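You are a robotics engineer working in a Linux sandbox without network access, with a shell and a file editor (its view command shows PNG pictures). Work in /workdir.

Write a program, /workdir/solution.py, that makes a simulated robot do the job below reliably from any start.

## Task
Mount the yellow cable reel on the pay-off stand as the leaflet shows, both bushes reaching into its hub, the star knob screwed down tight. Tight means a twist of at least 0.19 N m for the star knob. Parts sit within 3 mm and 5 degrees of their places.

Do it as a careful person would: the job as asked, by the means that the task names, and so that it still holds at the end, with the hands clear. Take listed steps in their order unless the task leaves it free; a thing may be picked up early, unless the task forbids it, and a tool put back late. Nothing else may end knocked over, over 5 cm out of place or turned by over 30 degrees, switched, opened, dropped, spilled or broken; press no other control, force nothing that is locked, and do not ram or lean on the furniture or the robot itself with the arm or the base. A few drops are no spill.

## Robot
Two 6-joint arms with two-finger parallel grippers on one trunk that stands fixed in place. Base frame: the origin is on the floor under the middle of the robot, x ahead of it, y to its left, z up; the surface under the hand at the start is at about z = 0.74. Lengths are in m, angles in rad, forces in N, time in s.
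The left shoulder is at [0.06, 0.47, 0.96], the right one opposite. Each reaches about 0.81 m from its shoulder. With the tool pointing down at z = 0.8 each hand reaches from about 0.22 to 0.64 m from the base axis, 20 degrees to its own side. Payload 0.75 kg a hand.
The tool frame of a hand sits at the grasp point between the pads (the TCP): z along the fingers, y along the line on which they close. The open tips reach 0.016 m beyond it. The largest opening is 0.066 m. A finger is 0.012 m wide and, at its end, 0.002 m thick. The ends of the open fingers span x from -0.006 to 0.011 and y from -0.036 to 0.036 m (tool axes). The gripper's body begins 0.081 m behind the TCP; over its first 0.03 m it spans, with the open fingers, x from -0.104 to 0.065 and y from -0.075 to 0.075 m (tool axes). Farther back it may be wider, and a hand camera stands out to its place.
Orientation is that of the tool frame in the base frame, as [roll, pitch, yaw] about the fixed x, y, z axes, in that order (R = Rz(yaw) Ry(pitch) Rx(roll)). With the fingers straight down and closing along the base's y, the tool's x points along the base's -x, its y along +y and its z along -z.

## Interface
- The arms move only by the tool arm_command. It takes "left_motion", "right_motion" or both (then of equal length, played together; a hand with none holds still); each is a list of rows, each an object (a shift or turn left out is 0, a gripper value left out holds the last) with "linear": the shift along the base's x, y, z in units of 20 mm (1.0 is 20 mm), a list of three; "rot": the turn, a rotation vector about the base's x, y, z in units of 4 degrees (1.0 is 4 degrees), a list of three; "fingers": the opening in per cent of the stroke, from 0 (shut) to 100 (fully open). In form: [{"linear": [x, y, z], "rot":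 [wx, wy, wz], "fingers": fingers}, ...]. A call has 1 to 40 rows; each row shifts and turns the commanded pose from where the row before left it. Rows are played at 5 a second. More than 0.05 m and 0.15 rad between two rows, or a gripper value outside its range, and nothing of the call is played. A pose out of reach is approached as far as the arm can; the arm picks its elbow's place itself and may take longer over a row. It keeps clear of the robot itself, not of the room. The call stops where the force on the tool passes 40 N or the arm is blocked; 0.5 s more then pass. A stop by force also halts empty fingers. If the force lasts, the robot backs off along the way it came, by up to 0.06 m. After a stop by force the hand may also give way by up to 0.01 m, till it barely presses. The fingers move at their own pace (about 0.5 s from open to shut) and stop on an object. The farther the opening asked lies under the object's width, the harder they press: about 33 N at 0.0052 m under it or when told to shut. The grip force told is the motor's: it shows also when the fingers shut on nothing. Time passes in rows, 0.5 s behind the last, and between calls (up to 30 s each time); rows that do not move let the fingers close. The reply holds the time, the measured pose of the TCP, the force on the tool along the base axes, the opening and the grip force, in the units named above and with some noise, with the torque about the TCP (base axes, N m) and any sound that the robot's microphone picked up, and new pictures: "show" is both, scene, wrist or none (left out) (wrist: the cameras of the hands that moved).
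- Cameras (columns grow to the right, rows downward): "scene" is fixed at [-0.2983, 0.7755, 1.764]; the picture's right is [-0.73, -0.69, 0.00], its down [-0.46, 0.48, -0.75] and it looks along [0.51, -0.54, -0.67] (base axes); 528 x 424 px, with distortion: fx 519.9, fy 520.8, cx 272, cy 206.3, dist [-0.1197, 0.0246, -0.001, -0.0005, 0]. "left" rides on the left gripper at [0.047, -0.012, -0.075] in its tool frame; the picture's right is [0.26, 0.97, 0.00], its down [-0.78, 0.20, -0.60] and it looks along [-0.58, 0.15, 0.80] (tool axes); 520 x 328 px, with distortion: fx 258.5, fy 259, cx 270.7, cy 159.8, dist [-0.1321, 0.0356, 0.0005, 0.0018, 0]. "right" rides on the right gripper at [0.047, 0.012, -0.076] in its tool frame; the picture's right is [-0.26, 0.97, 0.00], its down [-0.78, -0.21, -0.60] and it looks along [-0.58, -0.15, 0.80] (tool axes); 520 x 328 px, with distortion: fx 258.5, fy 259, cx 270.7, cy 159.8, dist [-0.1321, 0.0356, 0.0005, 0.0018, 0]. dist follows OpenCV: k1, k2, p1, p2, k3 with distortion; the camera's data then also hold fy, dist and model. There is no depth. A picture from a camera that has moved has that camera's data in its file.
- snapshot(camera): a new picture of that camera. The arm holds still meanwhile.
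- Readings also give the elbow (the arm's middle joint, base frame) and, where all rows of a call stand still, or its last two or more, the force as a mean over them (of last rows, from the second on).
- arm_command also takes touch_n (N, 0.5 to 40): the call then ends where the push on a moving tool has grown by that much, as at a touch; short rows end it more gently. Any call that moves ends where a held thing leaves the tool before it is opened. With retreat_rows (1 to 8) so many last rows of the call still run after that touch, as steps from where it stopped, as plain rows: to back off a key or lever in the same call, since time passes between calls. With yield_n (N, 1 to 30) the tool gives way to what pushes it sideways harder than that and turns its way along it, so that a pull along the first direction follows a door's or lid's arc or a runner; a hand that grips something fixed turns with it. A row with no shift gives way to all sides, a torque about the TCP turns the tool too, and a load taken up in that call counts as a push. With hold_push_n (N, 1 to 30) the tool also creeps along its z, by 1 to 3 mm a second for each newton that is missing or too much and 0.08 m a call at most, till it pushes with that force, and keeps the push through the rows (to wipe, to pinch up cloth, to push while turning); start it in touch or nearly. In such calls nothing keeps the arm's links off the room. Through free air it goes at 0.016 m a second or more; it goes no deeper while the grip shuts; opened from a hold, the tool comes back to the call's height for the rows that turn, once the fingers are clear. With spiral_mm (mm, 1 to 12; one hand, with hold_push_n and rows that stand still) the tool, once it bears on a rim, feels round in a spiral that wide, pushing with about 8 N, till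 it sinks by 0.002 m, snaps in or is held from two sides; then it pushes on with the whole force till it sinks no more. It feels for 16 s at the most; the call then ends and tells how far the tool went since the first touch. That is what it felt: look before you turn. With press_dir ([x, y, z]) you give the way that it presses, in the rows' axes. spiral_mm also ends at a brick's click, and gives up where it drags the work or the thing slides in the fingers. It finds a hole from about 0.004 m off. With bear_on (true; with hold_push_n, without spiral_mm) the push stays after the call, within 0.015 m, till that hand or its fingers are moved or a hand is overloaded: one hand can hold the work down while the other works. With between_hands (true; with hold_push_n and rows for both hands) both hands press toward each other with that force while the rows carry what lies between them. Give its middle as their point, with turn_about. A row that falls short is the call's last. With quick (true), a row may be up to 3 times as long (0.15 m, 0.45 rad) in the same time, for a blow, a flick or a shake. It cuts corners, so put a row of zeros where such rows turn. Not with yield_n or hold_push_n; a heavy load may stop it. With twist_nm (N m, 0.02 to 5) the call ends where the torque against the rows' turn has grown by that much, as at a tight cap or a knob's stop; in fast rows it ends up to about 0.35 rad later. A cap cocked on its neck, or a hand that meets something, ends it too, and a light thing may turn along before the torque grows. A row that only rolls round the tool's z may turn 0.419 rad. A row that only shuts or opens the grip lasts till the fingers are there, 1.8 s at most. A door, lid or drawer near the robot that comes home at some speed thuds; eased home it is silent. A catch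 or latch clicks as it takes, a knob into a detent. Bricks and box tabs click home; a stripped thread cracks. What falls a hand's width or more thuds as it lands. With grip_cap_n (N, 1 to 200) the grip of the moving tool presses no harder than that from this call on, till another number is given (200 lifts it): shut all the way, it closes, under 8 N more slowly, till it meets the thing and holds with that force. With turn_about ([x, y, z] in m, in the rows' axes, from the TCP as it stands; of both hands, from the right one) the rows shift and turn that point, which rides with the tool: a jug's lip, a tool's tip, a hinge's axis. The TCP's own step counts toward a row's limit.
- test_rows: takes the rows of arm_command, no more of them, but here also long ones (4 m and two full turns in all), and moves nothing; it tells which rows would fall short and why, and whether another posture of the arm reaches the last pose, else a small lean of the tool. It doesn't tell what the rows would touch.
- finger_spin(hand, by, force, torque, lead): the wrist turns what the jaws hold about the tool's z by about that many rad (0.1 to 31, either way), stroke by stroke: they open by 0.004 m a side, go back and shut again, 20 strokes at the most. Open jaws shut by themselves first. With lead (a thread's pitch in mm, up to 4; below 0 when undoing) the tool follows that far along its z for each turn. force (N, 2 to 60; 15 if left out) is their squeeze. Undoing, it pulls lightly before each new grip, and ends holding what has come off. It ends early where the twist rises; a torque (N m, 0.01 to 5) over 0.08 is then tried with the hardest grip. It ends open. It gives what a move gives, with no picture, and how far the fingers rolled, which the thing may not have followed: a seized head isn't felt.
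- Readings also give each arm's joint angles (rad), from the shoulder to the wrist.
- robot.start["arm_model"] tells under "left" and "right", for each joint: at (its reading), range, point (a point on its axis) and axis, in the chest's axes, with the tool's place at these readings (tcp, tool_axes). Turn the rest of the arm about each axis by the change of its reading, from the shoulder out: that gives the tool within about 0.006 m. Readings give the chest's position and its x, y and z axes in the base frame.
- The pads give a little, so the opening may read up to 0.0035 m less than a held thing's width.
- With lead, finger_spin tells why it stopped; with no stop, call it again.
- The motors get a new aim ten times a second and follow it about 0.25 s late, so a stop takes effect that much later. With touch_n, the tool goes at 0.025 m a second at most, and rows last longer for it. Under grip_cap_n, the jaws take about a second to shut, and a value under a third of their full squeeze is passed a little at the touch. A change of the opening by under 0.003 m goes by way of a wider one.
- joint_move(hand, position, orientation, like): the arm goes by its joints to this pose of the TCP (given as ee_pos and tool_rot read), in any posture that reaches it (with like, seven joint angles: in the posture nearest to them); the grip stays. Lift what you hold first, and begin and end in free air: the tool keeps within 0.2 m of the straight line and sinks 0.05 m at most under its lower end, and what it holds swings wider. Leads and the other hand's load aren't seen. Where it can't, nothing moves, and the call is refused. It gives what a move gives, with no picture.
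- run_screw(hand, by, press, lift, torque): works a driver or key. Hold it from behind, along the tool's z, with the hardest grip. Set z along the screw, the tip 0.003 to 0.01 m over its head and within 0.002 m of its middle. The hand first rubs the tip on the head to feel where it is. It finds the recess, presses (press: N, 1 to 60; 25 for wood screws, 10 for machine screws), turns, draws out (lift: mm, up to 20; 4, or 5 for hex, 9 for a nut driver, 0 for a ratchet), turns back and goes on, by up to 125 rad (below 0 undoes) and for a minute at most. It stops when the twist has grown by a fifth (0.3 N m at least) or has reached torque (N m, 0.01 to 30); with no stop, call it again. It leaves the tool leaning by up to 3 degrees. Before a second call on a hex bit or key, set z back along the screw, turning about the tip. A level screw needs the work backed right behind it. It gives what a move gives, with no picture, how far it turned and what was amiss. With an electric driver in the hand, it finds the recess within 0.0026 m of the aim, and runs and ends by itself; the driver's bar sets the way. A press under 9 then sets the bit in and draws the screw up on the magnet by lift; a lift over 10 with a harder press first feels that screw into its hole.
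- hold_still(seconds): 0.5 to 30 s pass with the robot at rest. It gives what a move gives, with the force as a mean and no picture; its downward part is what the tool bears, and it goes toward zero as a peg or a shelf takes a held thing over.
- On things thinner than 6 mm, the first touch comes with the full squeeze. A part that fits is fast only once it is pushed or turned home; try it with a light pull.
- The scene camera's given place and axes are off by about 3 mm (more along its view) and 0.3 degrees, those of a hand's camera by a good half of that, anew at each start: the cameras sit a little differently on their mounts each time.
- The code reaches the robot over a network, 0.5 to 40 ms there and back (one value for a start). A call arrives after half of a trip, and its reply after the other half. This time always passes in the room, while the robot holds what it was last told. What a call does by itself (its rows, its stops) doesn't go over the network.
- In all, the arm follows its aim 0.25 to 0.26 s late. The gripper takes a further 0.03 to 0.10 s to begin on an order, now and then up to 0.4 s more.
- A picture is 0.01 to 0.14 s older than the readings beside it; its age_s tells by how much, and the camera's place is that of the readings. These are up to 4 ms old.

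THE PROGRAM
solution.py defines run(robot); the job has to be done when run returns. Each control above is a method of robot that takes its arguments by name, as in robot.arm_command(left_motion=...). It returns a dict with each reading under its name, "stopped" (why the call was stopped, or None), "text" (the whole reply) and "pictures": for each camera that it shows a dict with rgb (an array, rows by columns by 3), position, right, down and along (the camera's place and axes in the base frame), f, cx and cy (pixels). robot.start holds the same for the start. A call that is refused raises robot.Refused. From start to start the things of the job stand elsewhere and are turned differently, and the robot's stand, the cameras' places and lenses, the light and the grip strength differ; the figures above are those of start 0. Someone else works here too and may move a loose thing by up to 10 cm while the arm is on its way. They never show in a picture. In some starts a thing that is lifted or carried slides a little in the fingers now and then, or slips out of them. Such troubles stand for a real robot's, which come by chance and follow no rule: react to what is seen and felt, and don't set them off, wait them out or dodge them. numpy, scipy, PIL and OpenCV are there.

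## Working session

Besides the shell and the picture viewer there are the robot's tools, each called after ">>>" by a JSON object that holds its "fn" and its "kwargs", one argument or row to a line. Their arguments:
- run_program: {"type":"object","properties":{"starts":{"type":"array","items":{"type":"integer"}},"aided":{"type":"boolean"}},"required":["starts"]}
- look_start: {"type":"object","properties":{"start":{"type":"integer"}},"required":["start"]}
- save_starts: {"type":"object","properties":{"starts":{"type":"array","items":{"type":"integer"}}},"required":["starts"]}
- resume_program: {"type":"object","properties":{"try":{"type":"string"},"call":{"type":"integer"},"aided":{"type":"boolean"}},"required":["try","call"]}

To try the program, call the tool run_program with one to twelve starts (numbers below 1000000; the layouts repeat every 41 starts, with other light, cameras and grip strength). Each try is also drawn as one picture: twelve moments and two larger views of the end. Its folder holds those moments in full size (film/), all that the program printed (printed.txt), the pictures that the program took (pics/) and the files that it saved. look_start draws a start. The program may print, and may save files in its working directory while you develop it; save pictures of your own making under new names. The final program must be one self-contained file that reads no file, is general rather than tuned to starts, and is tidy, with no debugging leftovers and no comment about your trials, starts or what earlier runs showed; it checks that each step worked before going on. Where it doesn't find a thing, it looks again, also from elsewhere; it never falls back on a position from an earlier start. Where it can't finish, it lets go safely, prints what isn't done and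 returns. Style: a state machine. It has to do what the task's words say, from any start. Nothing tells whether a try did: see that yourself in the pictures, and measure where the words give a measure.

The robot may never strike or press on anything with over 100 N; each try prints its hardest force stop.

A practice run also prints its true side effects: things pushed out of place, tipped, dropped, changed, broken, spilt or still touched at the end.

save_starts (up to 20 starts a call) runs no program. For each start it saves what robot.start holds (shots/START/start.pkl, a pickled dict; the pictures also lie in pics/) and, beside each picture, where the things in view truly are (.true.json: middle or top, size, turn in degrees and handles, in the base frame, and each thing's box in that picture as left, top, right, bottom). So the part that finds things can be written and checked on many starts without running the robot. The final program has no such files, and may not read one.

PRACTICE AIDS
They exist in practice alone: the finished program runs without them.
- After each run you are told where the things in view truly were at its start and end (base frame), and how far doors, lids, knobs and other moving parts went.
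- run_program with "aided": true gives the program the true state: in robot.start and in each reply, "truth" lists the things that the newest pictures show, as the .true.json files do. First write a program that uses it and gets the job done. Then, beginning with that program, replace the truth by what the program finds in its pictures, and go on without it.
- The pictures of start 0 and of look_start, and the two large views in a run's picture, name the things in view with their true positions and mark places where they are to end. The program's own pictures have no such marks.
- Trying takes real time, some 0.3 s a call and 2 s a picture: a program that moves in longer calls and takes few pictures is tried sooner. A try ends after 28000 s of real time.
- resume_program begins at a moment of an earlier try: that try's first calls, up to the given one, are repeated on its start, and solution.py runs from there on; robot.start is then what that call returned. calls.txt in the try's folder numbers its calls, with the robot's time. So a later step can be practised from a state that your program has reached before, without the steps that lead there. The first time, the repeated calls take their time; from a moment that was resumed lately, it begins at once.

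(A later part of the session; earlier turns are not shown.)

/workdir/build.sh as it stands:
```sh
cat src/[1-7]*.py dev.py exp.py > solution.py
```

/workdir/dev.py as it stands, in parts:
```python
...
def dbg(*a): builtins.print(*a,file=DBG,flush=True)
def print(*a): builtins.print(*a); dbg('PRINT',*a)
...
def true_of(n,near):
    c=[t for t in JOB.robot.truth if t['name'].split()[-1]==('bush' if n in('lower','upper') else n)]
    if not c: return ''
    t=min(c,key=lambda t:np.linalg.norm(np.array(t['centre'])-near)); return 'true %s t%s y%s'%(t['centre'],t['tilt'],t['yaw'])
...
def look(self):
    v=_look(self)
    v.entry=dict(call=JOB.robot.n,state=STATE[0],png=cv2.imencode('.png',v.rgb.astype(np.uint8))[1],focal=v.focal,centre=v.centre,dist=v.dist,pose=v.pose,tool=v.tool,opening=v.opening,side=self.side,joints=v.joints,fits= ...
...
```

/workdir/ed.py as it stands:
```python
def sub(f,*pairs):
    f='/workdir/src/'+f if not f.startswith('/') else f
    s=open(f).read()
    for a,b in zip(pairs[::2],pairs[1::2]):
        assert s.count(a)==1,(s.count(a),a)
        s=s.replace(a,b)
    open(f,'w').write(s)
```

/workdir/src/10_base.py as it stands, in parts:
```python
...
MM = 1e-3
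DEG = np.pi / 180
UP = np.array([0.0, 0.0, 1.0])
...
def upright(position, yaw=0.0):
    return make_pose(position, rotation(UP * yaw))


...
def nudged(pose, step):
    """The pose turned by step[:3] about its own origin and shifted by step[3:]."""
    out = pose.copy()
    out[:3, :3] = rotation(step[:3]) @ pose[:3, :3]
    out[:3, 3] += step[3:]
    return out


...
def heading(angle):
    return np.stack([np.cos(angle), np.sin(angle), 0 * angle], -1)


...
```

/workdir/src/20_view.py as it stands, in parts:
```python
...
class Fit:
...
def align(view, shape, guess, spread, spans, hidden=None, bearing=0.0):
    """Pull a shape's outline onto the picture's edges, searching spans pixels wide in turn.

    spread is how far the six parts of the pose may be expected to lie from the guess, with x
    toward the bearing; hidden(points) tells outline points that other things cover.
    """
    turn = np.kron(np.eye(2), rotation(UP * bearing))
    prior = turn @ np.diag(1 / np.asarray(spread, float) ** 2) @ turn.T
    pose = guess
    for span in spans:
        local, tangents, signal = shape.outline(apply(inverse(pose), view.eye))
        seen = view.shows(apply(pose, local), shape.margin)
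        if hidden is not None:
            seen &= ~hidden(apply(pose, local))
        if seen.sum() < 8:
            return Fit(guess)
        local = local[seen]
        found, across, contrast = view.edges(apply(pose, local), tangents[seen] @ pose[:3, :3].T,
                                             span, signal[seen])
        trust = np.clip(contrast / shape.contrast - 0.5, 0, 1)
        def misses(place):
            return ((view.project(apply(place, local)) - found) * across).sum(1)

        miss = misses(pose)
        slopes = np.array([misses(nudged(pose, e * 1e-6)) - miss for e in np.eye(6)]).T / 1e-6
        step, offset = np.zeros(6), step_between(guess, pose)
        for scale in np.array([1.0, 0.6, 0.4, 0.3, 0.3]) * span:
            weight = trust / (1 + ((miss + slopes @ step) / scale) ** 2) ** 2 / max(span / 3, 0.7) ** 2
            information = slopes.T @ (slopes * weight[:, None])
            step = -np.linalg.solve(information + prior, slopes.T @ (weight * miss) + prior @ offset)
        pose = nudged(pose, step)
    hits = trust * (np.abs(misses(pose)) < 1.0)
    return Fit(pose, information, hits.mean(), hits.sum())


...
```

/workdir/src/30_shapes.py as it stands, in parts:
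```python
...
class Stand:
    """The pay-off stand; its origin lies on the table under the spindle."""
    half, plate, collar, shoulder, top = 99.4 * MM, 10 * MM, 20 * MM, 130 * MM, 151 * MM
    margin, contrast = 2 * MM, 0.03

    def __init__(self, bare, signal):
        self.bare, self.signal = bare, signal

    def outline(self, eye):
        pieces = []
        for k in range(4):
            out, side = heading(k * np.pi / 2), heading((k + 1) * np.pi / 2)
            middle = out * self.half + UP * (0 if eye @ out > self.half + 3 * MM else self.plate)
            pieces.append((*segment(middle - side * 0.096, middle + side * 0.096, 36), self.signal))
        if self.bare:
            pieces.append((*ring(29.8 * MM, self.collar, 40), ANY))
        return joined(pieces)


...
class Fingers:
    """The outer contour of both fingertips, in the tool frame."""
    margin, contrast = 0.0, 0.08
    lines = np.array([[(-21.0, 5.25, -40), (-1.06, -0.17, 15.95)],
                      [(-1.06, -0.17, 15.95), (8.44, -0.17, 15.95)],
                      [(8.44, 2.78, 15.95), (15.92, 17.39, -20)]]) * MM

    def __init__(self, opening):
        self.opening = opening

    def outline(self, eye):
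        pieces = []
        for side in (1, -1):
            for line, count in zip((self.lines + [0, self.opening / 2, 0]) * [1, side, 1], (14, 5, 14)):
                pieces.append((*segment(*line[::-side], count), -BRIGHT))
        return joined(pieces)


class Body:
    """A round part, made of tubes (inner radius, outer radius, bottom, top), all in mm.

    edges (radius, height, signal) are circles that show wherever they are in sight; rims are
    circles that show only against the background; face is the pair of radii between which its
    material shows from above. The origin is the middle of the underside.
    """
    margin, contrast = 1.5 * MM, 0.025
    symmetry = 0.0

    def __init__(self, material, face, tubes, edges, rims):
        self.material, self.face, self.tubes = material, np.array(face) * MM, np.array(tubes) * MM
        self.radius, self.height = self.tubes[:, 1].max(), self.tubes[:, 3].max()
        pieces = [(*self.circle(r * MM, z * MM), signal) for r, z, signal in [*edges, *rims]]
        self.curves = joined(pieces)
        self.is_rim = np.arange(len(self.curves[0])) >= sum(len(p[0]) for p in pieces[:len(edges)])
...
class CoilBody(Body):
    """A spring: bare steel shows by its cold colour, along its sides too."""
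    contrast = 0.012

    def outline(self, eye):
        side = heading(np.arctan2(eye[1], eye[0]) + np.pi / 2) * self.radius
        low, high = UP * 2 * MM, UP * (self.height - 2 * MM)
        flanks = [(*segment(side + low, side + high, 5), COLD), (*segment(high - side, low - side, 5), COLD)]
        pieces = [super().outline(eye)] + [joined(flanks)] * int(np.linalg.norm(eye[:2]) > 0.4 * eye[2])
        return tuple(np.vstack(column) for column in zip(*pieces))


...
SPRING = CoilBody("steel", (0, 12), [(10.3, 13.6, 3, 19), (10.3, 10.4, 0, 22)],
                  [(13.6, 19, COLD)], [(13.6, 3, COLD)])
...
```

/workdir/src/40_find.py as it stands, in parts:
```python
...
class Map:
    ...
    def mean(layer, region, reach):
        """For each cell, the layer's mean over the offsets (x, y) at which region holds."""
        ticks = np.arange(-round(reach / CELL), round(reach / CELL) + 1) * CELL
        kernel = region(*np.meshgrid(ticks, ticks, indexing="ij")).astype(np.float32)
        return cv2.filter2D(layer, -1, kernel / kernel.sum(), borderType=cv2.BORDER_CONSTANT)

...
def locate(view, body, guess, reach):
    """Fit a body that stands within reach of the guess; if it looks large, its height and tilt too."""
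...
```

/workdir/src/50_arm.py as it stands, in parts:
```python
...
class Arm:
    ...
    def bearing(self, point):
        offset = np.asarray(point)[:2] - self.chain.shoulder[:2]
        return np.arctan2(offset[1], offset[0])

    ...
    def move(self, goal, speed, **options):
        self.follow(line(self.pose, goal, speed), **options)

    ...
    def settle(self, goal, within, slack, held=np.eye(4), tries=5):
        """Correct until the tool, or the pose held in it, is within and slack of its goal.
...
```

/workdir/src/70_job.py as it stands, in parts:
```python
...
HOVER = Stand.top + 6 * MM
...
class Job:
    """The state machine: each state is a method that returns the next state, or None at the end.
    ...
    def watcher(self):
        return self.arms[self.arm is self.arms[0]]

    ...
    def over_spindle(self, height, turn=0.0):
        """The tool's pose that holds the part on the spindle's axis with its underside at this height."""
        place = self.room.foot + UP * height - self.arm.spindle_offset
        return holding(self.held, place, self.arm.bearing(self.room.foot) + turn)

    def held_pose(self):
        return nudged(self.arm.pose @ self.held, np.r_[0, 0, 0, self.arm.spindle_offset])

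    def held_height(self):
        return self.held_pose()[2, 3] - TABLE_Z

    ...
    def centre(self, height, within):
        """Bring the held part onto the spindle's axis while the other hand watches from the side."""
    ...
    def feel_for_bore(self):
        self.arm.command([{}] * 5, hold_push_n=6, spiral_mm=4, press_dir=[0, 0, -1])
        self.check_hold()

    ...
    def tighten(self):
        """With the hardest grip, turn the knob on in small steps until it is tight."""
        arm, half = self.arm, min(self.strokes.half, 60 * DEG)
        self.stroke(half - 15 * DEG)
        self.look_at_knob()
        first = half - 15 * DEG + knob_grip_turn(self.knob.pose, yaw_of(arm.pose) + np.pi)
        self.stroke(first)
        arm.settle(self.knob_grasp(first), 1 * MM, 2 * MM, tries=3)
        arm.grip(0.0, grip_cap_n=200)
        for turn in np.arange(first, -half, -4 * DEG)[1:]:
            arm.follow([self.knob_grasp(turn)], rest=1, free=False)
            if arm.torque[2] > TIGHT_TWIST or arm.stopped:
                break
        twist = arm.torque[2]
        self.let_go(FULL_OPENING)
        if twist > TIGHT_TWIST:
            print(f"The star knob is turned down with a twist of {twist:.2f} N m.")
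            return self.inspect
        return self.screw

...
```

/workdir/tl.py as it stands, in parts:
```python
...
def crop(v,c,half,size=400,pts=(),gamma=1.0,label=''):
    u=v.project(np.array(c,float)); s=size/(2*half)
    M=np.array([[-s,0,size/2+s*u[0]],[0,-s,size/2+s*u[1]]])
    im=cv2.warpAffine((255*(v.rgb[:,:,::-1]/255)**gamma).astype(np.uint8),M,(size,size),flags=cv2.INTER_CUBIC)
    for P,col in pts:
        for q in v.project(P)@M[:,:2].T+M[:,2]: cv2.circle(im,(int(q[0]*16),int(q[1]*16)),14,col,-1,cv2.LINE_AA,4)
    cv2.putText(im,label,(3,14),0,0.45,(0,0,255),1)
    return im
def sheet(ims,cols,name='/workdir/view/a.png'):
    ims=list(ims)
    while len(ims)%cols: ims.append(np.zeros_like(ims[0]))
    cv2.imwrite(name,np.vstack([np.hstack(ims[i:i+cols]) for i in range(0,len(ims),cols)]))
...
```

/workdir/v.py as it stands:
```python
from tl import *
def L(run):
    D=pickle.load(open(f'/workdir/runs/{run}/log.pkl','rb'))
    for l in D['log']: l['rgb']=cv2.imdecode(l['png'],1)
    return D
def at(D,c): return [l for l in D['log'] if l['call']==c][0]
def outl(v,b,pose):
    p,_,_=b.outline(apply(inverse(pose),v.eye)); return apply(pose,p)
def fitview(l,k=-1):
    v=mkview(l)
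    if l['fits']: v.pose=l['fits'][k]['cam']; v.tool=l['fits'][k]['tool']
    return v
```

```bash
cd /workdir; cat sv.out | tr '\n' ';'; echo; python sm.py 035 | sed -E 's/<<[0-9]+ The reel is mounted and[^>]*>>//; s/The star knob is turned down with a twist of//' | cut -c1-330; sed -n '/START_KNOB/,/SEARCH/p' runs/035_start10/dbg.txt | cut -c1-200; grep 'approach spring' runs/035_start15/dbg.txt | cut -c1-150; grep -h 'approach spring' runs/03[45]*/dbg.txt | awk '{printf "%s ",$4}'
```

```text
1 di5 lo6 re5 up7 sp7 kn7 leaf True;2 di2 lo1 re4 up2 sp2 kn2 leaf True;3 di3 lo3 re6 up3 sp4 kn5 leaf True;4 di5 lo8 re1 up6 sp1 kn6 leaf True;5 di2 lo0 re4 up1 sp2 kn2 leaf True;6 di1 lo3 re2 up2 sp2 kn3 leaf True;7 di4 lo4 re3 up3 sp3 kn3 leaf True;8 di5 lo5 re5 up5 sp4 kn6 leaf True;9 di2 lo3 re4 up2 sp3 kn3 leaf True;10 di3 lo4 re5 up5 sp4 kn5 leaf True;11 di3 lo4 re6 up4 sp6 kn7 leaf True;12 di2 lo2 re1 up2 sp3 kn2 leaf True;13 di? lo? re? up? sp? kn? leaf True;14 di? lo? re? up? sp? kn? leaf True;15 di? lo? re? up? sp? kn? leaf True;16 di7 lo8 re8 up10 sp6 kn10 leaf True;17 di7 lo9 re5 up8 sp8 kn6 leaf True;18 di13 lo10 re8 up12 sp10 kn10 leaf True;034_start0 di8 lo8 re9 up8 sp9 kn7 leaf True;034_start1 di5 lo6 re8 up7 sp7 kn7 leaf True;034_start16 di7 lo7 re8 up9 sp8 kn9 leaf True;034_start17 di4 lo5 re3 up6 sp5 kn6 leaf True;034_start3 di3 lo3 re4 up4 sp6 kn5 leaf True;034_start5 di4 lo1 re4 up2 sp3 kn3 leaf True;
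== 035_start2 disc:R30/-30 lower:R30/-40 reel:L5/0 put_down@116 reel:R35/20 upper:R30/40 spring:R30/-30 knob:R30/-8 screw@270 [stop 335] stopped in row 14 (right hand): the torque grew by the amou tighten@336 <<336  0.69 N m.>>  END t657 r0.812 b0.843 s0.866 k0.890
== 035_start3 disc:R30/30 [stop 74] stopped in row 5 (right hand): it sank and bears again, or i lower:R30/30 reel:L25/0 put_down@118 reel:R35/-20 [stop 139] stopped in row 7 (right hand): the held thing left the tool <<138 Trouble: the right arm was stopped: stopped in row 7 (right hand): the held thing left the tool; the comma
== 035_start6 disc:R0/0 put_down@52 disc:L20/-10 lower:R15/0 put_down@101 lower:L25/-10 reel:L25/-20 upper:L35/0 spring:R0/0 put_down@218 spring:L20/0 knob:R40/8 put_down@270 knob:L25/-24 screw@313 [stop 383] stopped in row 8 (left hand): the torque grew by the amount tighten@384 <<384  0.71 N m.>>  END t752 r0.812 b0.843 s0.866
== 035_start9 disc:R5/0 put_down@50 disc:L15/-70 lower:L20/0 knob:L15/16 put_down@128 reel:L0/0 upper:R45/40 spring:R45/-30 knob:L0/0 [stop 257] stopped in row 5 (left hand): it sank and bears again, or i screw@264 [stop 297] stopped in row 21 (left hand): the torque grew by the amoun tighten@298 <<298  0.87 N m.>>  END t640 r0.
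== 035_start10 disc:R0/0 put_down@49 disc:L20/-10 lower:R0/0 put_down@101 lower:L25/-10 reel:L25/-10 upper:R20/0 put_down@197 upper:L25/-10 spring:L40/-10 knob:L35/23 <<309 The star knob is not on the spindle.>> search@313 <<313 The star knob is nowhere to be seen in a pose in which it can be taken.>> give_up@358 <<358 Not done:
== 035_start15 disc:R10/0 lower:R10/-20 reel:L45/-50 upper:R10/0 <<186 The upper bush is stuck above its seat.>> jiggle@188 spring:R10/60 <<212 Trouble: the spring is not where it was.>> search@219 spring:R10/60 <<224 Trouble: the spring is not where it was.>> search@230 spring:R10/60 <<234 Trouble: the spring is not where it wa
== 035_start16 disc:R10/-50 lower:R10/30 reel:L45/-40 upper:R25/70 [stop 184] stopped in row 5 (right hand): it sank and bears again, or  spring:R10/0 knob:R10/-14 [stop 245] stopped in row 5 (right hand): it sank and bears again, or  screw@252 [stop 292] stopped in row 22 (right hand): the torque grew by the amou tighten@293 <<
== 035_start17 disc:R20/20 lower:R20/0 reel:L35/-30 upper:R20/0 spring:R20/20 knob:R20/44 [stop 219] stopped in row 5 (right hand): it sank and bears again, or  screw@226 [stop 289] stopped in row 16 (right hand): the torque grew by the amou tighten@290 <<290  0.71 N m.>>  END t590 r0.812 b0.843 s0.866 k0.890
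== 035_start18 disc:R20/-30 lower:R25/50 reel:L0/0 put_down@123 reel:R30/0 upper:R25/0 spring:R25/40 knob:R25/-6 [stop 256] stopped in row 5 (right hand): it sank and bears again, or  screw@263 [stop 333] stopped in row 8 (right hand): the torque grew by the amoun tighten@334 <<334  0.82 N m.>>  END t646 r0.812 b0.843 s0.866 k0.
== 035_start45 disc:L15/-70 lower:R25/-20 reel:L20/-10 upper:R25/-30 [stop 165] stopped in row 5 (right hand): it sank and bears again, or  <<168 The upper bush is stuck above its seat.>> jiggle@171 spring:R20/50 [stop 217] stopped in row 5 (right hand): it sank and bears again, or  knob:R25/20 screw@258 [stop 309] stopped in ro
== 035_start48 disc:R35/-50 lower:L20/-60 <<75 Trouble: the lower bush is not in the fingers.>> search@84 lower:L15/-110 reel:L10/0 upper:R35/40 spring:R35/-30 knob:R35/43 screw@236 [stop 271] stopped in row 31 (left hand): the torque grew by the amoun tighten@272 <<272  0.78 N m.>>  END t577 r0.812 b0.843 s0.866 k0.890
== 035_start49 disc:L15/30 lower:R0/0 put_down@87 lower:L15/0 reel:L15/0 upper:R0/0 put_down@189 upper:L15/0 spring:L15/0 knob:R5/-4 put_down@266 knob:L15/7 screw@340 [stop 390] stopped in row 20 (left hand): the torque grew by the amoun tighten@391 <<391  1.11 N m.>>  END t789 r0.812 b0.843 s0.866 k0.890
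293 t466 START_KNOB
    300 watch stand s1.00 n74 d[-2.  -2.9  4.6] r[-0.1  0.1 -0. ] at[0.3 0.1 1. ] tilt0.1 
    300 centre knob s1.00 n35 d[ 1.5 -1.3  0.5] r[ 0.9  0.  -1. ] at[  2.   -2.4 155.9] tilt0.9 true [0.497, 0.067, 0.91] t1 y-178.0
    304 watch stand s1.00 n74 d[-2.1 -3.1  4.9] r[-0.1  0.1  0. ] at[-0.2  0.   1.3] tilt0.1 
    304 centre knob s1.00 n34 d[-0.1  0.1 -0.9] r[ 0.8  0.5 -0.7] at[ -0.5  -0.2 154. ] tilt1.8 true [0.494, 0.069, 0.909] t2 y-178.0
   [305] {'the left tool went since the first touch': [0.0009, 0.0014, 0.0]}
    305 held at [  3.8  -1.5 148.4] F [-2.6  6.3  7.6] off [ 1.4  0.8 -2.5]
    307 held at [ -0.9  -5.4 148.8] F [-6.   4.9 11.4] off [ 1.4  0.8 -2.5]
309 t506 CHECK
    313 watch stand s1.00 n75 d[-2.1 -3.   4.8] r[-0.1  0.1  0. ] at[0.3 0.  1.2] tilt0.1 
PRINT The star knob is not on the spindle.
313 t515 SEARCH
    216 approach spring s0.44 n28 d[ 0.   1.4 -1.5] r[-0.1  0.  -0. ] at[  60.8 -127.1   -1.5] tilt0.1 true [0.509, -0.209, 0.751] t0 y-38.0
    227 approach spring s0.39 n26 d[-0.  -0.9  0.1] r[ 0. -0. -0.] at[  60.  -130.2    0.1] tilt0.0 true [0.509, -0.209, 0.751] t0 y-38.0
    237 approach spring s0.38 n24 d[ 0.1 -1.   0.5] r[0. 0. 0.] at[  60.7 -129.8    0.5] tilt0.0 true [0.509, -0.209, 0.751] t0 y-38.0
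    247 approach spring s0.34 n22 d[ 0.4 -0.6  0.3] r[-0.  0.  0.] at[  60.6 -129.7    0.3] tilt0.0 true [0.509, -0.209, 0.751] t0 y-38.0
    257 approach spring s0.42 n27 d[ 0.1  0.9 -1.3] r[-0. -0. -0.] at[  60.4 -126.5   -1.3] tilt0.0 true [0.509, -0.209, 0.751] t0 y-38.0
    267 approach spring s0.34 n22 d[ 0.3 -0.5  0.5] r[-0.  0. -0.] at[  60.6 -129.3    0.5] tilt0.0 true [0.509, -0.209, 0.751] t0 y-38.0
    277 approach spring s0.37 n24 d[-0.3  1.2 -1.1] r[-0. -0. -0.] at[  60.3 -126.8   -1.1] tilt0.0 true [0.509, -0.209, 0.751] t0 y-38.0
    287 approach spring s0.38 n24 d[-0.   1.8 -1.7] r[-0.1  0.   0. ] at[  60.7 -126.7   -1.7] tilt0.1 true [0.509, -0.209, 0.751] t0 y-38.0
    297 approach spring s0.38 n24 d[ 0.5 -0.7  0.6] r[0. 0. 0.] at[  60.6 -129.6    0.6] tilt0.0 true [0.509, -0.209, 0.751] t0 y-38.0
    307 approach spring s0.41 n26 d[ 0.5 -0.2 -0. ] r[0. 0. 0.] at[  60.8 -129.8   -0. ] tilt0.0 true [0.509, -0.209, 0.751] t0 y-38.0
    317 approach spring s0.39 n25 d[ 0.4 -0.6 -0.2] r[ 0. -0.  0.] at[  61.1 -129.6   -0.2] tilt0.0 true [0.509, -0.209, 0.751] t0 y-38.0
    327 approach spring s0.37 n24 d[ 0.5 -0.5  0.1] r[0. 0. 0.] at[  60.7 -129.4    0.1] tilt0.0 true [0.509, -0.209, 0.751] t0 y-38.0
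    337 approach spring s0.42 n27 d[ 0.3 -0.4  0.9] r[0. 0. 0.] at[  60.8 -129.8    0.9] tilt0.0 true [0.509, -0.209, 0.751] t0 y-38.0
    347 approach spring s0.58 n38 d[ 0.3  2.  -2.1] r[-0.  0.  0.] at[  60.6 -126.3   -2.1] tilt0.1 true [0.509, -0.209, 0.751] t0 y-38.0
s0.76 s0.53 s0.64 s0.52 s0.78 s0.70 s0.44 s0.39 s0.38 s0.34 s0.42 s0.34 s0.37 s0.38 s0.38 s0.41 s0.39 s0.37 s0.42 s0.58 s0.66 s0.63 s0.67 s0.79 s0.67 s0.63 s0.52 s0.59 s0.67 s0.65 s0.51 
```

```bash
cd /workdir; cat > a.py <<'EOF'
from v import *
ims=[]
for d in sorted(glob.glob('runs/03[45]*')):
    D=L(d[5:])
    for l in [l for l in D['log'] if l['state']=='approach' and l['fits'] and l['fits'][-1]['n']=='spring'][:1]:
        f=l['fits'][-1]; v=fitview(l); ims.append(crop(v,f['pose'][:3,3]+UP*.011,40,260,[(outl(v,SPRING,f['pose'])[::2],(0,0,255))],label=d[9:]+' %.2f'%f['support']))
sheet(ims,6)
D=L('035_start10'); ims=[]
for l in [l for l in D['log'] if 288<=l['call']<=313]:
    v=fitview(l); S=list(D['check'].values())[-1]['stand']
    ims.append(crop(v,S[:3,3]+UP*(.17 if l['side']=='left' else .145),110 if l['side']=='left' else 55,390,label=str(l['call'])))
sheet(ims,4,'/workdir/view/b.png')
EOF
python a.py;  grep -A1 -E '^--- (30[1-9]) ' runs/035_start10/replies.txt | grep -v '^--$'| cut -c1-330; grep -h -A0 'since the first touch' runs/03[45]*/dbg.txt | wc -l; for d in runs/03[45]*; do sed -n '/START_KNOB/,/CHECK/p' $d/dbg.txt | grep -E 'centre|held at|touch|stop' | tail -5 | sed -E 's/ r\[[^]]*\]//; s/ d\[[^]]*\]//; s/the (left|right) tool went since the first touch//; s/stopped in row 5 \([a-z]* hand\)//; s/ +/ /g; s/ off .*//' | cut -c1-85 | tr '\n' '|'; echo; done
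```

```text
--- 301 arm_command {'left_motion': 2}
t: 476.0 | left_ee_pos: [0.4969, 0.0688, 0.9229] | left_tool_rot: [3.115, 0.581, 2.391] | left_ft_force: [-4.4, 3.1, -0.5] | left_torque: [-0.09, -0.15, 0.01] | left_gripper_width: 0.0463 | left_finger_force: 31.0 | left_joint angles: [0.752, 0.522, 0.0, 1.391, -0.045, 0.649, 0.037] | left joints allow a turn about the tool's z 
--- 302 arm_command {'left_motion': 2}
t: 476.9 | left_ee_pos: [0.4949, 0.0681, 0.9223] | left_tool_rot: [3.121, 0.574, 2.386] | left_ft_force: [-4.4, 4.4, -0.9] | left_torque: [-0.11, -0.13, -0.04] | left_gripper_width: 0.0463 | left_finger_force: 30.8 | left_joint angles: [0.752, 0.522, 0.0, 1.391, -0.03, 0.654, 0.019] | left joints allow a turn about the tool's z 
--- 303 arm_command {'right_motion': 1}
t: 477.7 | right_ee_pos: [0.3823, -0.077, 0.9563] | right_tool_rot: [-3.136, 0.365, -2.29] | right_ft_force: [3.7, 4.8, -0.8] | right_torque: [-0.09, 0.0, 0.0] | right_gripper_width: 0.0662 | right_finger_force: 0.0 | right_joint angles: [0.892, 0.314, 0.0, 1.541, -0.023, 0.923, 0.049] | right joints allow a turn about the tool'
--- 304 arm_command {'right_motion': 1, 'show': 'wrist'}
t: 478.4 | right_ee_pos: [0.3823, -0.0771, 0.9565] | right_tool_rot: [-3.138, 0.365, -2.29] | right_ft_force: [4.1, 5.7, -1.0] | right_mean force: [3.97, 5.27, -0.8] | right_torque: [-0.03, 0.02, 0.01] | right_gripper_width: 0.0662 | right_finger_force: 0.0 | right_joint angles: [0.89, 0.312, 0.0, 1.541, -0.023, 0.923, 0.049] | 
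--- 305 arm_command {'left_motion': 5, 'hold_push_n': 6, 'spiral_mm': 4, 'press_dir': [0, 0, -1]}
t: 496.9 | left_ee_pos: [0.4984, 0.067, 0.9167] | left_tool_rot: [3.114, 0.604, 2.396] | left_ft_force: [-2.6, 6.3, 7.6] | left_mean force: [0.35, -0.34, 7.36] | left_torque: [0.0, 0.0, -0.02] | left_gripper_width: 0.0463 | left_finger_force: 30.5 | left_joint angles: [0.754, 0.527, 0.0, 1.412, -0.058, 0.599, 0.054] | left joint
--- 306 arm_command {'right_motion': 12}
t: 500.2 | right_ee_pos: [0.2948, -0.4698, 1.0075] | right_tool_rot: [-3.115, 0.01, 3.099] | right_ft_force: [4.5, 0.4, 0.2] | right_torque: [0.07, -0.19, -0.02] | right_gripper_width: 0.0662 | right_finger_force: 0.0 | right_joint angles: [0.023, -0.4, 0.0, 2.147, -0.026, 1.388, 0.068] | right joints allow a turn about the tool
--- 307 arm_command {'left_motion': 14}
t: 503.7 | left_ee_pos: [0.4929, 0.0646, 0.9151] | left_tool_rot: [-3.122, 0.576, 1.276] | left_ft_force: [-6.0, 4.9, 11.4] | left_torque: [0.04, -0.26, 0.12] | left_gripper_width: 0.0463 | left_finger_force: 31.1 | left_joint angles: [0.574, 0.82, 0.0, 0.88, 0.576, 1.332, -1.407] | left joints allow a turn about the tool's z of
--- 308 arm_command {'left_motion': 1}
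t: 504.6 | left_ee_pos: [0.4898, 0.0659, 0.9006] | left_tool_rot: [-3.089, 0.559, 1.281] | left_ft_force: [-3.9, 4.1, 1.0] | left_mean force: [-4.38, 3.02, 2.65] | left_torque: [-0.11, -0.13, 0.15] | left_gripper_width: 0.0659 | left_finger_force: 0.0 | left_joint angles: [0.578, 0.845, 0.0, 0.876, 0.565, 1.342, -1.408] | left j
--- 309 arm_command {'left_motion': 3}
t: 505.8 | left_ee_pos: [0.4881, 0.0599, 0.9264] | left_tool_rot: [-3.079, 0.56, 1.288] | left_ft_force: [-0.4, -0.4, -2.9] | left_torque: [-0.13, -0.1, 0.07] | left_gripper_width: 0.0659 | left_finger_force: 0.0 | left_joint angles: [0.586, 0.848, 0.0, 0.784, 0.559, 1.421, -1.346] | left joints allow a turn about the tool's z o
47
 252 centre knob s0.90 n43 at[ -0.4 1.2 157.9] tilt0.7 true [0.396, 0.121, 0.91] t2 y| 258 centre knob s0.92 n44 at[ -0.3 -0.7 155.3] tilt0.7 true [0.396, 0.119, 0.907] t2| [259] {'': [-0.0004, -0.0006, -0.0008]}| 259 held at [ 1.3 0.9 146.6] F [ -7.4 -17.8 11.9]| 261 held at [ 1.3 1. 146.2] F [ -6.7 -18.9 15.2]|
 237 centre knob s1.00 n40 at[ 2.6 4.9 158.4] tilt1.8 true [0.4, 0.075, 0.91] t1 y42.| 244 centre knob s0.84 n32 at[ -0.4 -0. 152.3] tilt1.7 true [0.397, 0.07, 0.904] t2 y| [245] {'': [-0.0008, -0.0007, -0.0005]}| 245 held at [ -0.4 0.4 147. ] F [ 8.6 10. 6.7]| 247 held at [ -0.5 0. 147. ] F [ 1.4 -4.4 7.1]|

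 249 centre knob s0.97 n33 at[ 0.9 0.9 155.9] tilt1.8 true [0.447, -0.028, 0.908] t1 | 256 centre knob s0.97 n30 at[ 0.8 -0.2 155.4] tilt1.3 true [0.447, -0.029, 0.908] t1| [257] {'': [-0.0002, -0.0002, -0.0006]}| 257 held at [ 0.8 -0.5 146. ] F [ 2.3 3.4 -0.2]| 259 held at [ 0.2 -1. 145.5] F [-4.7 -5.3 8.1]|

 357 centre knob s1.00 n31 at[ -0. -0.1 154.9] tilt1.3 true [0.497, 0.12, 0.907] t0 y| [stop 358] : it sank and bears again, or is held from two sides; the commanded pose | [358] {'': [-0.0015, 0.0016, -0.0046]}| 358 held at [ 0.5 -0.4 146.5] F [-3.1 3.2 -0.4]| 360 held at [ 0.2 -1.7 145.3] F [-11.1 7.5 1.4]|
 300 centre knob s1.00 n35 at[ 2. -2.4 155.9] tilt0.9 true [0.497, 0.067, 0.91] t1 y-| 304 centre knob s1.00 n34 at[ -0.5 -0.2 154. ] tilt1.8 true [0.494, 0.069, 0.909] t2| [305] {'': [0.0009, 0.0014, 0.0]}| 305 held at [ 3.8 -1.5 148.4] F [-2.6 6.3 7.6]| 307 held at [ -0.9 -5.4 148.8] F [-6. 4.9 11.4]|
 388 centre knob s0.94 n33 at[ -0.2 0.6 154.4] tilt0.3 true [0.447, -0.079, 0.906] t1| [stop 389] : it sank and bears again, or is held from two sides; the commanded pose | [389] {'': [-0.0009, -0.0023, -0.0044]}| 389 held at [ 0.3 -0.7 147.4] F [-1.4 -1.2 -5.5]| 391 held at [ 0. -1.2 147. ] F [-4.3 -4.8 4.4]|
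 244 centre knob s1.00 n31 at[ 0.3 0.7 157.8] tilt1.0 true [0.447, -0.079, 0.91] t1 y| [stop 245] : it sank and bears again, or is held from two sides; the commanded pose | [245] {'': [-0.002, -0.0036, -0.0043]}| 245 held at [ 0.5 -0. 146.5] F [2.7 3.2 0.7]| 247 held at [ 0.7 -0.2 145.9] F [ -9.7 -11.1 -0.5]|
 218 centre knob s1.00 n31 at[ 0.6 0.1 153. ] tilt1.6 true [0.447, -0.029, 0.906] t1 | [stop 219] : it sank and bears again, or is held from two sides; the commanded pose | [219] {'': [0.0004, -0.0003, -0.003]}| 219 held at [ 1.4 -0.1 147.5] F [-2.3 -3.2 2.4]| 221 held at [ 1.7 -1.4 147.7] F [ -8.1 -10.4 0.2]|
 255 centre knob s1.00 n34 at[ 0. -0.4 153.9] tilt1.9 true [0.497, -0.08, 0.906] t2 y| [stop 256] : it sank and bears again, or is held from two sides; the commanded pose | [256] {'': [-0.0027, -0.0025, -0.0042]}| 256 held at [ 0.3 -0.5 146.7] F [ 1. 0.9 -2.7]| 258 held at [ 0.2 -0.1 146.1] F [ -9. -10.9 0.2]|
 256 centre knob s0.97 n30 at[ 0.9 2.1 154.5] tilt0.9 true [0.498, -0.027, 0.907] t1 | 261 centre knob s0.97 n29 at[ 0.2 -0.5 154.9] tilt1.1 true [0.497, -0.029, 0.907] t2| [262] {'': [-0.0002, -0.0001, -0.0006]}| 262 held at [ 0.6 -1.6 145.3] F [10.8 14.3 6.9]| 264 held at [ 0.1 -1.2 145.1] F [-0.7 2.9 4.8]|
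 261 centre knob s0.93 n26 at[ 0.4 0.4 153.6] tilt1.5 true [0.548, -0.079, 0.905] t1 | [stop 262] : it sank and bears again, or is held from two sides; the commanded pose | [262] {'': [-0.0036, -0.0033, -0.0047]}| 262 held at [ 0.2 0.3 147.2] F [4.7 3.4 3.2]| 264 held at [ -0.4 -0.2 147.1] F [-5.8 -5.5 2.8]|
 244 centre knob s0.97 n37 at[ 2.1 2.4 155.6] tilt0.5 true [0.399, 0.023, 0.908] t1 y| 249 centre knob s0.97 n35 at[ -0.2 -0.4 154. ] tilt0.9 true [0.397, 0.02, 0.906] t2 | [250] {'': [-0.0014, -0.0014, -0.0041]}| 250 held at [ 0.2 -0.6 145.5] F [5.5 9.6 9.2]| 252 held at [ -0.4 -0.7 144.7] F [-0.5 -1.5 6.9]|
 225 centre knob s1.00 n41 at[ 0.2 0.9 157.3] tilt1.6 true [0.397, 0.071, 0.91] t2 y1| 227 centre knob s1.00 n39 at[ -0.1 -0.3 154. ] tilt1.1 true [0.397, 0.07, 0.907] t2 | [228] {'': [-0.0002, -0.0004, -0.0005]}| 228 held at [ 0.3 0. 146. ] F [6.7 7.9 1.6]| 230 held at [ 0.2 -0.5 145.7] F [ 0.7 -4.9 8.8]|
 326 held at [ 4.6 -1.6 150.2] F [-6.3 6.4 8.1]| 331 centre knob s1.00 n36 at[ -0.2 0.7 154. ] tilt1.8 true [0.496, 0.119, 0.907] t1 | [332] {'': [-0.0011, 0.0026, -0.0042]}| 332 held at [ 1.2 1.1 145.6] F [-4.3 2.6 3.3]| 334 held at [ 1.4 1. 145.3] F [-5.7 3.2 6.6]|
 298 centre knob s0.95 n35 at[ 0.5 -1.5 155.3] tilt1.5 true [0.497, 0.068, 0.907] t1 | 304 centre knob s0.88 n30 at[ -0.3 0.8 154.4] tilt2.0 true [0.497, 0.07, 0.907] t2 y| [305] {'': [-0.0001, 0.0001, -0.0003]}| 305 held at [ 0.2 0.7 145.9] F [-5.3 -0.5 11.5]| 307 held at [ 0.8 0.7 145.6] F [-11.3 5.7 13.3]|
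 256 centre knob s1.00 n32 at[ 0.2 0.5 156.7] tilt1.2 true [0.396, 0.12, 0.909] t0 y-| [stop 257] : it sank and bears again, or is held from two sides; the commanded pose | [257] {'': [-0.0007, 0.0014, -0.0047]}| 257 held at [ 1. 0.5 146.5] F [ 1.9 -2.4 6. ]| 259 held at [ 0.8 -0.3 146.4] F [ 3.1 -1.8 -8.2]|
```

View /workdir/view/a.png

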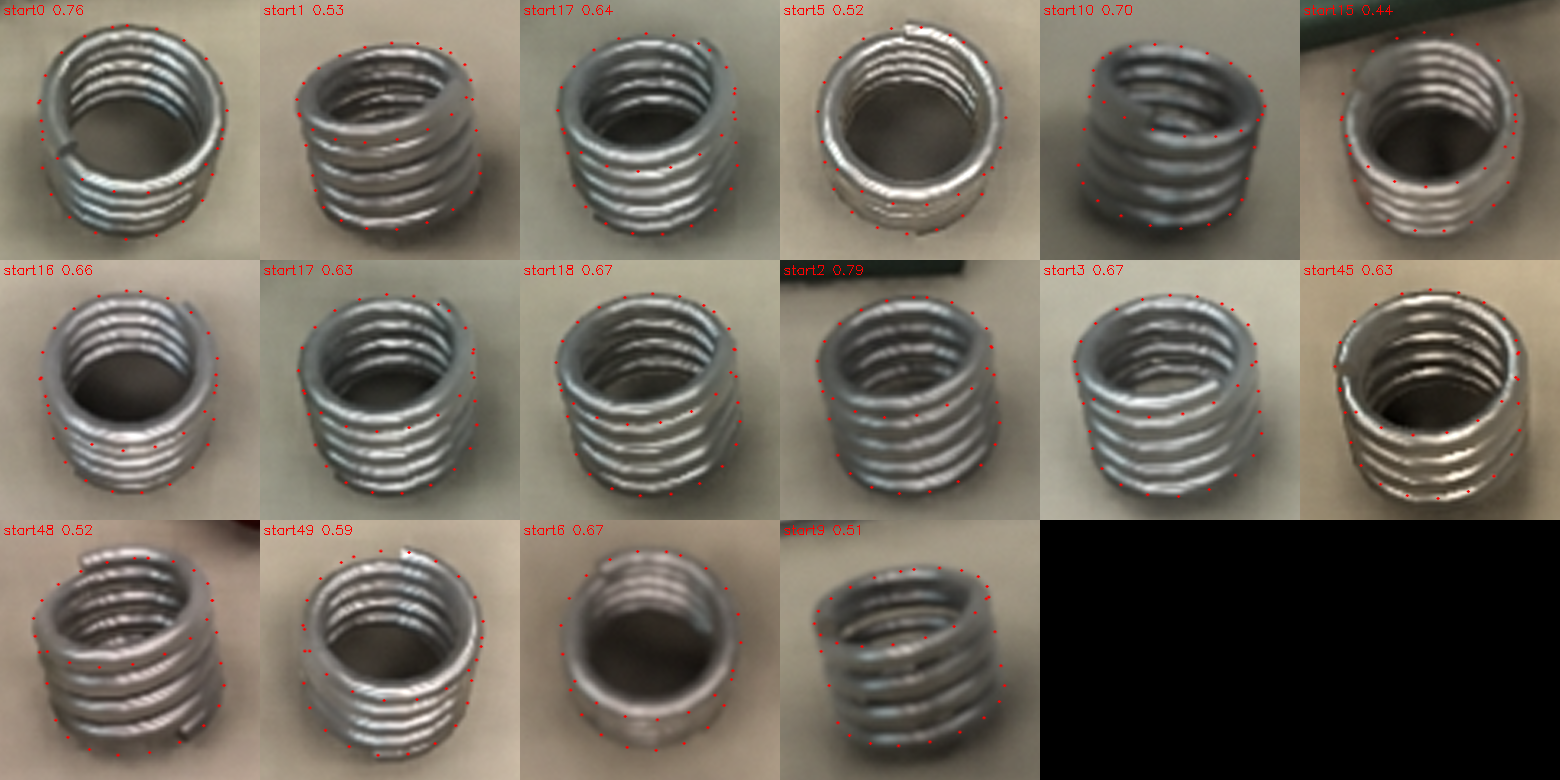

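View /workdir/view/b.png

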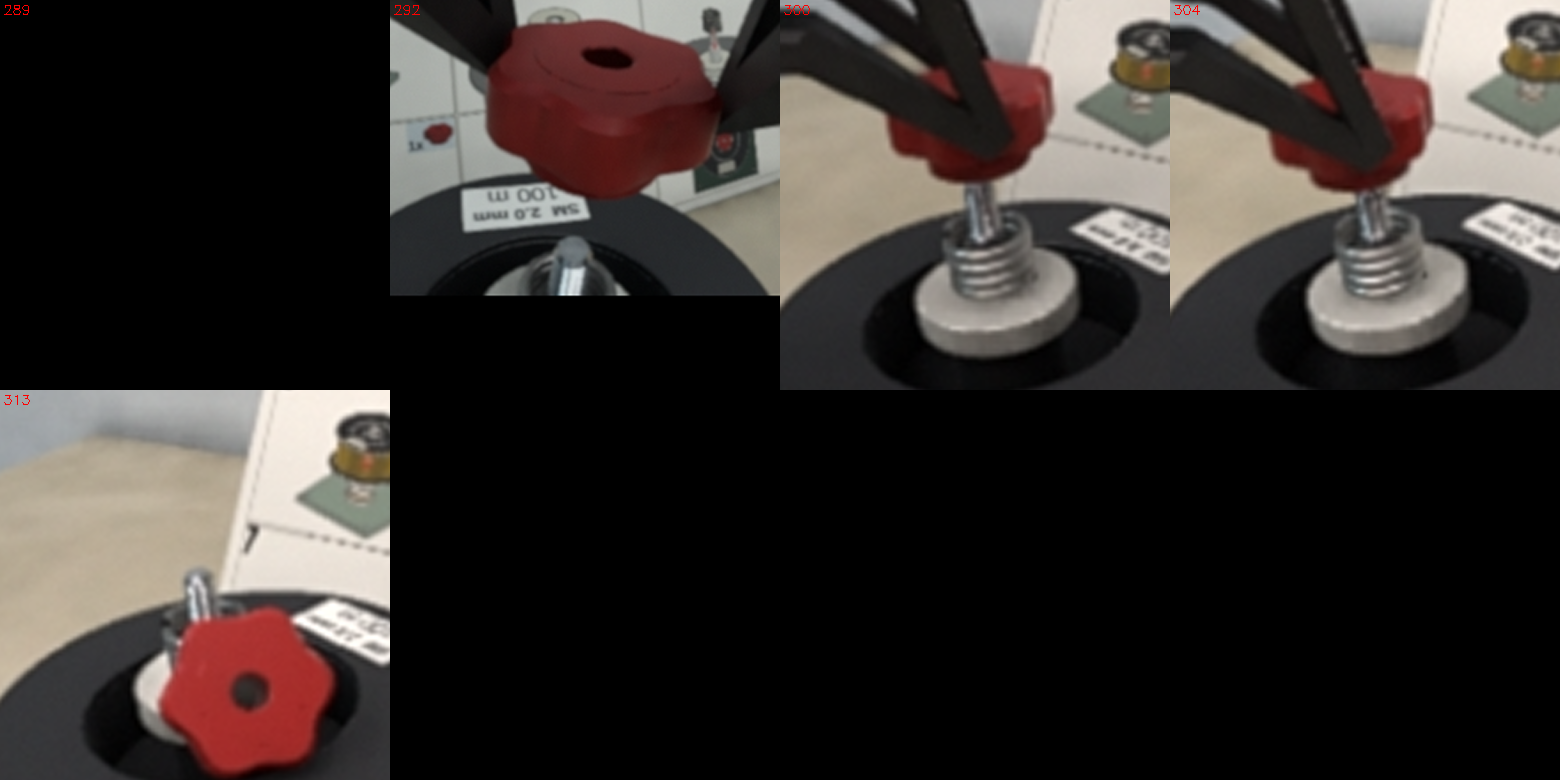

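```bash
cd /workdir; for d in runs/035*; do echo -n "${d#runs/035_} : "; sed -n '/ SCREW/,/TIGHTEN/p' $d/dbg.txt | grep ' turn ' | sed -E 's/.*M \[([^]]*)\]/\1/' | awk '{printf "%s ",$3}'; echo -n " || "; sed -n '/TIGHTEN/,$p' $d/dbg.txt | grep ' turn ' | sed -E 's/.*turn (-?[0-9]+) w([0-9.]+).*M \[([^]]*)\]/\1 \2 \3/' | awk '{printf "%s:%s ",$1,$5}';  sed -n '/TIGHTEN/,$p' $d/dbg.txt | grep -E 'look_at_knob|find_on' | sed -E 's/.* y(-?[0-9]+).0$/y\1/' | tr '\n' ' '; echo; done; grep -h -i -E 'sound|crack|click|thud' runs/035*/dbg.txt | cut -c1-150 | sort | uniq -c | sort -rn | head; grep -A1 -E '^--- (13[6-9]) ' runs/035_start3/replies.txt | grep -v '^--$'| cut -c1-260;  grep -B4 -A12 'Trouble' runs/035_start48/dbg.txt | cut -c1-170
```

```text
start10 :  || 
start15 : 0.08 0.04 0.04 0.02 0.05 0.01 0.04 0.05 -0.26  || 30:-0.04 28:0.35 24:0.37 20:0.31 16:0.37 16:0.9 y-88 y-102 
start16 : 0.04 0.03 0.06 0.04 0.07 0.07 0.08 0.12 -0.28  || 37:-0.01 35:0.4 31:0.42 29:0.57 27:1.08 y-51 y-59 
start17 : 0.1 0.11 0.11 0.09 0.09 0.04 0.09 -0.05 0.07 0.09 0.1 0.1 0.09 0.11 0.09 0.11 0.11 -0.29  || 48:0.17 44:0.42 40:0.42 39:0.71 y172 y164 
start18 : 0.11 0.08 0.08 0.09 0.07 0.1 0.09 0.1 0.12 0.11 0.06 0.09 0.08 0.13 0.08 0.12 0.12 -0.21  || 45:0. 41:0.26 37:0.34 34:0.36 30:0.38 29:0.82 y163 y146 
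start2 : 0.13 0.17 0.11 0.1 0.15 0.09 0.1 0.1 0.15 0.11 0.15 0.13 0.13 0.12 0.13 0.12 0.12 -0.15  || 34:0.07 31:0.41 29:0.69 y-56 y-56 y-56 y-60 
start3 : 0.11 0.14 0.12 0.14 0.13 0.12 0.16 0.09 0.13 0.09 0.16 0.12 0.1 0.07 0.1 0.14 0.12 0.08 0.16 0.1 0.11 0.13 0.12 -0.32  || 35:-0.05 32:0.41 29:0.57 28:1.02 y121 y114 
start45 : 0.07 0.06 0.07 0.08 0.06 0.07 0.05 0.1 0.08 0.06 0.1 0.08 0.03 -0.39  || 52:0.07 50:0.43 46:0.43 45:0.78 y137 y131 
start48 : 0.05 0.04 0.06 0.07 0.08 0.03 0.01 0.04 -0.27  || 31:0.01 29:0.27 25:0.3 21:0.38 17:0.36 16:0.78 y179 y163 
start49 : 0.05 0.03 0.07 0.07 0.08 0.03 0.05 0.05 0.08 0.08 0.06 0.08 0.05 -0.27  || 36:-0.01 34:0.39 30:0.38 27:0.58 27:1.11 y44 y35 
start6 : 0.07 0.03 0.09 0.07 0.1 0.08 0.04 0.06 0.1 0.09 0.1 0.08 0.03 0.1 0.08 0.09 0.03 -0.29  || 44:0.01 40:0.31 36:0.37 32:0.37 29:0.71 y-12 y-27 
start9 : 0.03 0.09 0.05 0.08 0.07 0.09 0.09 0.11 -0.2  || 41:0.07 40:0.26 36:0.33 32:0.33 28:0.35 27:0.87 y-137 y-151 
--- 136 arm_command {'right_motion': 1, 'grip_cap_n': 200}
t: 215.3 | right_ee_pos: [0.3307, 0.0092, 0.8029] | right_tool_rot: [3.136, 0.637, -2.414] | right_ft_force: [-0.5, 1.1, 5.7] | right_mean force: [-0.59, 0.72, 4.76] | right_torque: [-0.38, 0.0, -0.23] | right_gripper_width: 0.0377 | right_finger_force: 33.1 |
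--- 137 arm_command {'right_motion': 3}
t: 216.5 | right_ee_pos: [0.3292, 0.0061, 0.8225] | right_tool_rot: [3.141, 0.616, -2.405] | right_ft_force: [0.4, 0.8, -10.2] | right_torque: [0.12, -0.01, 0.12] | right_gripper_width: 0.0377 | right_finger_force: 32.8 | right_joint angles: [1.138, 0.567, 0.0
--- 138 arm_command {'right_motion': 1, 'show': 'wrist'}
t: 217.2 | right_ee_pos: [0.3295, 0.006, 0.8228] | right_tool_rot: [3.14, 0.616, -2.407] | right_ft_force: [0.9, 0.7, -10.1] | right_mean force: [0.83, 1.14, -10.34] | right_torque: [0.13, -0.06, 0.15] | right_gripper_width: 0.0377 | right_finger_force: 32.7 |
--- 139 arm_command {'right_motion': 7}
t: 219.2 | right_ee_pos: [0.3388, 0.0108, 0.9591] | right_tool_rot: [-3.135, 0.661, -2.424] | right_ft_force: [0.0, 0.9, 3.0] | right_torque: [-0.13, 0.15, -0.02] | right_gripper_width: 0.0 | right_finger_force: 22.7 | right_joint angles: [1.138, 0.358, 0.0, 1
71 t116 APPROACH
    75 approach lower s0.93 n150 d[-1.  -1.1 -1.6] r[-0. -0.  0.] at[-159.  -137.1   -1.6] tilt0.0 true [0.239, -0.066, 0.752] t0 y25.0
75 t124 PICK
    81 grip w0.0 F [-2.8  6.2  2.4]
PRINT Trouble: the lower bush is not in the fingers.
81 t131 RECOVER
84 t136 SEARCH
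89 t142 CHOOSE
    plan lower bush left lean 15 turn -110 cost 6.2 at [0.212 0.019 0.74 ] stop None
89 t142 APPROACH
    92 approach lower s0.84 n133 d[-0.6 -0.1 -1.2] r[-0.1  0.1 -0. ] at[-187.8  -52.1   -1.2] tilt0.1 true [0.21, 0.019, 0.752] t0 y26.0
92 t154 PICK
    95 grip w28.0 F [ 0.4 -1.2  5. ]
    97 look_in_hand lower s0.74 n93 d[-0.6 -0.2 -0.1] r[-0.3  0.4 -0. ] at[-189.   -52.5   26.6] tilt0.7 true [0.21, 0.018, 0.78] t1 y26.0
97 t160 CARRY
    100 look_in_hand lower s0.78 n97 d[-0.2  0.  -0. ] r[-0.4 -0.2 -0. ] at[ -1.5   1.1 177.3] tilt2.6 true [0.395, 0.071, 0.931] t3 y153.0
101 t168 THREAD
```

```bash
cd /workdir; grep -h -o -i -E '(sound|heard|thud|click|crack)[^|]*' runs/03[45]*/replies.txt | sort | uniq -c | sort -rn | head -5
python - <<'EOF'
from ed import sub
sub('20_view.py','''    pose = guess
    for span in spans:
''','''    pose = guess
    tolerance = max(1.0, shape.roughness * view.focal[0] / np.linalg.norm(guess[:3, 3] - view.eye))
    for span in np.maximum(spans, 1.5 * tolerance):
''','np.abs(misses(pose)) < 1.0)','np.abs(misses(pose)) < tolerance)')
sub('30_shapes.py','margin, contrast = 2 * MM, 0.03','margin, contrast, roughness = 2 * MM, 0.03, 0.0',
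'margin, contrast = 0.0, 0.08','margin, contrast, roughness = 0.0, 0.08, 0.0',
'margin, contrast = 1.5 * MM, 0.025','margin, contrast, roughness = 1.5 * MM, 0.025, 0.0',
'    contrast = 0.012','    contrast, roughness = 0.012, 1.0 * MM')
EOF
cat > a.py <<'EOF'
from v import *
rows=[]
for d in sorted(glob.glob('runs/03[45]*')):
    D=L(d[5:])
    for l in [l for l in D['log'] if l['state']=='approach' and l['fits'] and l['fits'][-1]['n']=='spring'][:2]:
        f=l['fits'][-1]; rows.append((fitview(l),f['pose']))
for rough,con in ((0,.012),(1,.012),(1.5,.012),(1,.008),(1.5,.008)):
    CoilBody.roughness=rough*MM; CoilBody.contrast=con; T=[];F=[];E=[]
    for v,p in rows:
        g=upright([*(p[:2,3]+.003),.74]); f=locate(v,SPRING,g,.022); T.append(f.support); E.append((f.position-p[:3,3])*1e3)
        side=np.cross(v.pose[:3,2],UP); side/=np.linalg.norm(side)
        F.append(max(locate(v,SPRING,nudged(g,np.r_[0,0,0,k*side*.02+np.cross(UP,side)*.05]),.022).support for k in(1,-1)))
    print(rough,con,np.sort(T).round(2),np.sort(F)[-6:].round(2),np.mean(E,0).round(1),np.std(E,0).round(1))
EOF
export MALLOC_TRIM_THRESHOLD_=1000000000 MALLOC_MMAP_THRESHOLD_=1000000000; python a.py
cat > exp.py <<'EOF'
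RESUME=[('035_start10',293,'start_knob','experiment')]
def experiment(self):
    arm=self.arm
    def tell(tag,look=False):
        t=''
        if look: self.watcher.look(); t=true_of('knob',self.room.foot)
        dbg('EXP',tag,((self.held_pose()[:3,3]-self.room.foot)*1e3).round(1),'F',arm.force,'w%.1f'%(arm.opening*1e3),t)
    b=arm.bearing(self.room.foot); across=heading(b+np.pi/2); along=heading(b)
    def pose(h,a=0,c=0,turn=0): return nudged(self.over_spindle(h*MM,turn*DEG),np.r_[0,0,0,(a*along+c*across)*MM])
    self.centre(HOVER-2*MM,0.9*MM); tell('centred',True)
    for a,c in ((0,0),(4,0),(0,4),(0,-4),(-3,0),(0,0)):
        arm.move(pose(157,a,c),0.03); arm.settle(pose(156,a,c),0.6*MM,2*MM,self.held); tell('--- hover %d %d'%(a,c),True)
        arm.move(pose(144,a,c),0.012,rest=1,free=False); tell('down',True)
        for k in (6,-6,6,0):
            arm.move(pose(144,a,k),0.012,rest=1,free=False); tell('sweep %d'%k,k==0)
    self.feel_for_bore(); tell('felt',True)
    for turn in (0,-20,-45,-80):
        h=self.held_height()/MM
        arm.move(pose(h,turn=turn),0.03,rest=1,free=False); tell('turned %d'%turn,True)
        arm.move(pose(h+10,turn=turn),0.015,rest=1,free=False); tell('pulled',True)
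        up=self.held_height()/MM-h
        arm.move(pose(h-2*(up>3),turn=turn),0.015,rest=1,free=False); tell('back',True)
Job.experiment=experiment
EOF
sh build.sh
```

```text
0 0.012 [0.4  0.41 0.51 0.52 0.53 0.53 0.59 0.6  0.63 0.64 0.66 0.67 0.67 0.67 0.69 0.7  0.74 0.78 0.79] [0.17 0.19 0.22 0.25 0.26 0.27] [-0.  -0.2  0.2] [0.1 0.6 0.6]
1 0.012 [0.51 0.55 0.68 0.7  0.71 0.71 0.73 0.75 0.75 0.76 0.77 0.77 0.78 0.8  0.81 0.83 0.84 0.85 0.85] [0.22 0.24 0.26 0.28 0.28 0.31] [-0.1 -0.2  0.2] [0.3 0.6 0.7]
1.5 0.012 [0.51 0.66 0.76 0.77 0.77 0.79 0.83 0.83 0.83 0.84 0.84 0.84 0.85 0.87 0.87 0.88 0.9  0.91 0.92] [0.26 0.29 0.31 0.31 0.32 0.39] [0.  0.  0.1] [0.2 0.2 0.4]
1 0.008 [0.63 0.67 0.7  0.75 0.76 0.76 0.77 0.78 0.78 0.78 0.8  0.8  0.84 0.85 0.85 0.86 0.86 0.89 0.91] [0.27 0.31 0.31 0.32 0.32 0.33] [-0.1 -0.1  0.3] [0.2 0.7 0.7]
1.5 0.008 [0.62 0.69 0.78 0.83 0.83 0.85 0.86 0.87 0.87 0.88 0.88 0.89 0.9  0.91 0.92 0.93 0.93 0.94 0.96] [0.35 0.36 0.37 0.37 0.4  0.45] [ 0.  -0.1  0.2] [0.2 0.6 0.7]
```

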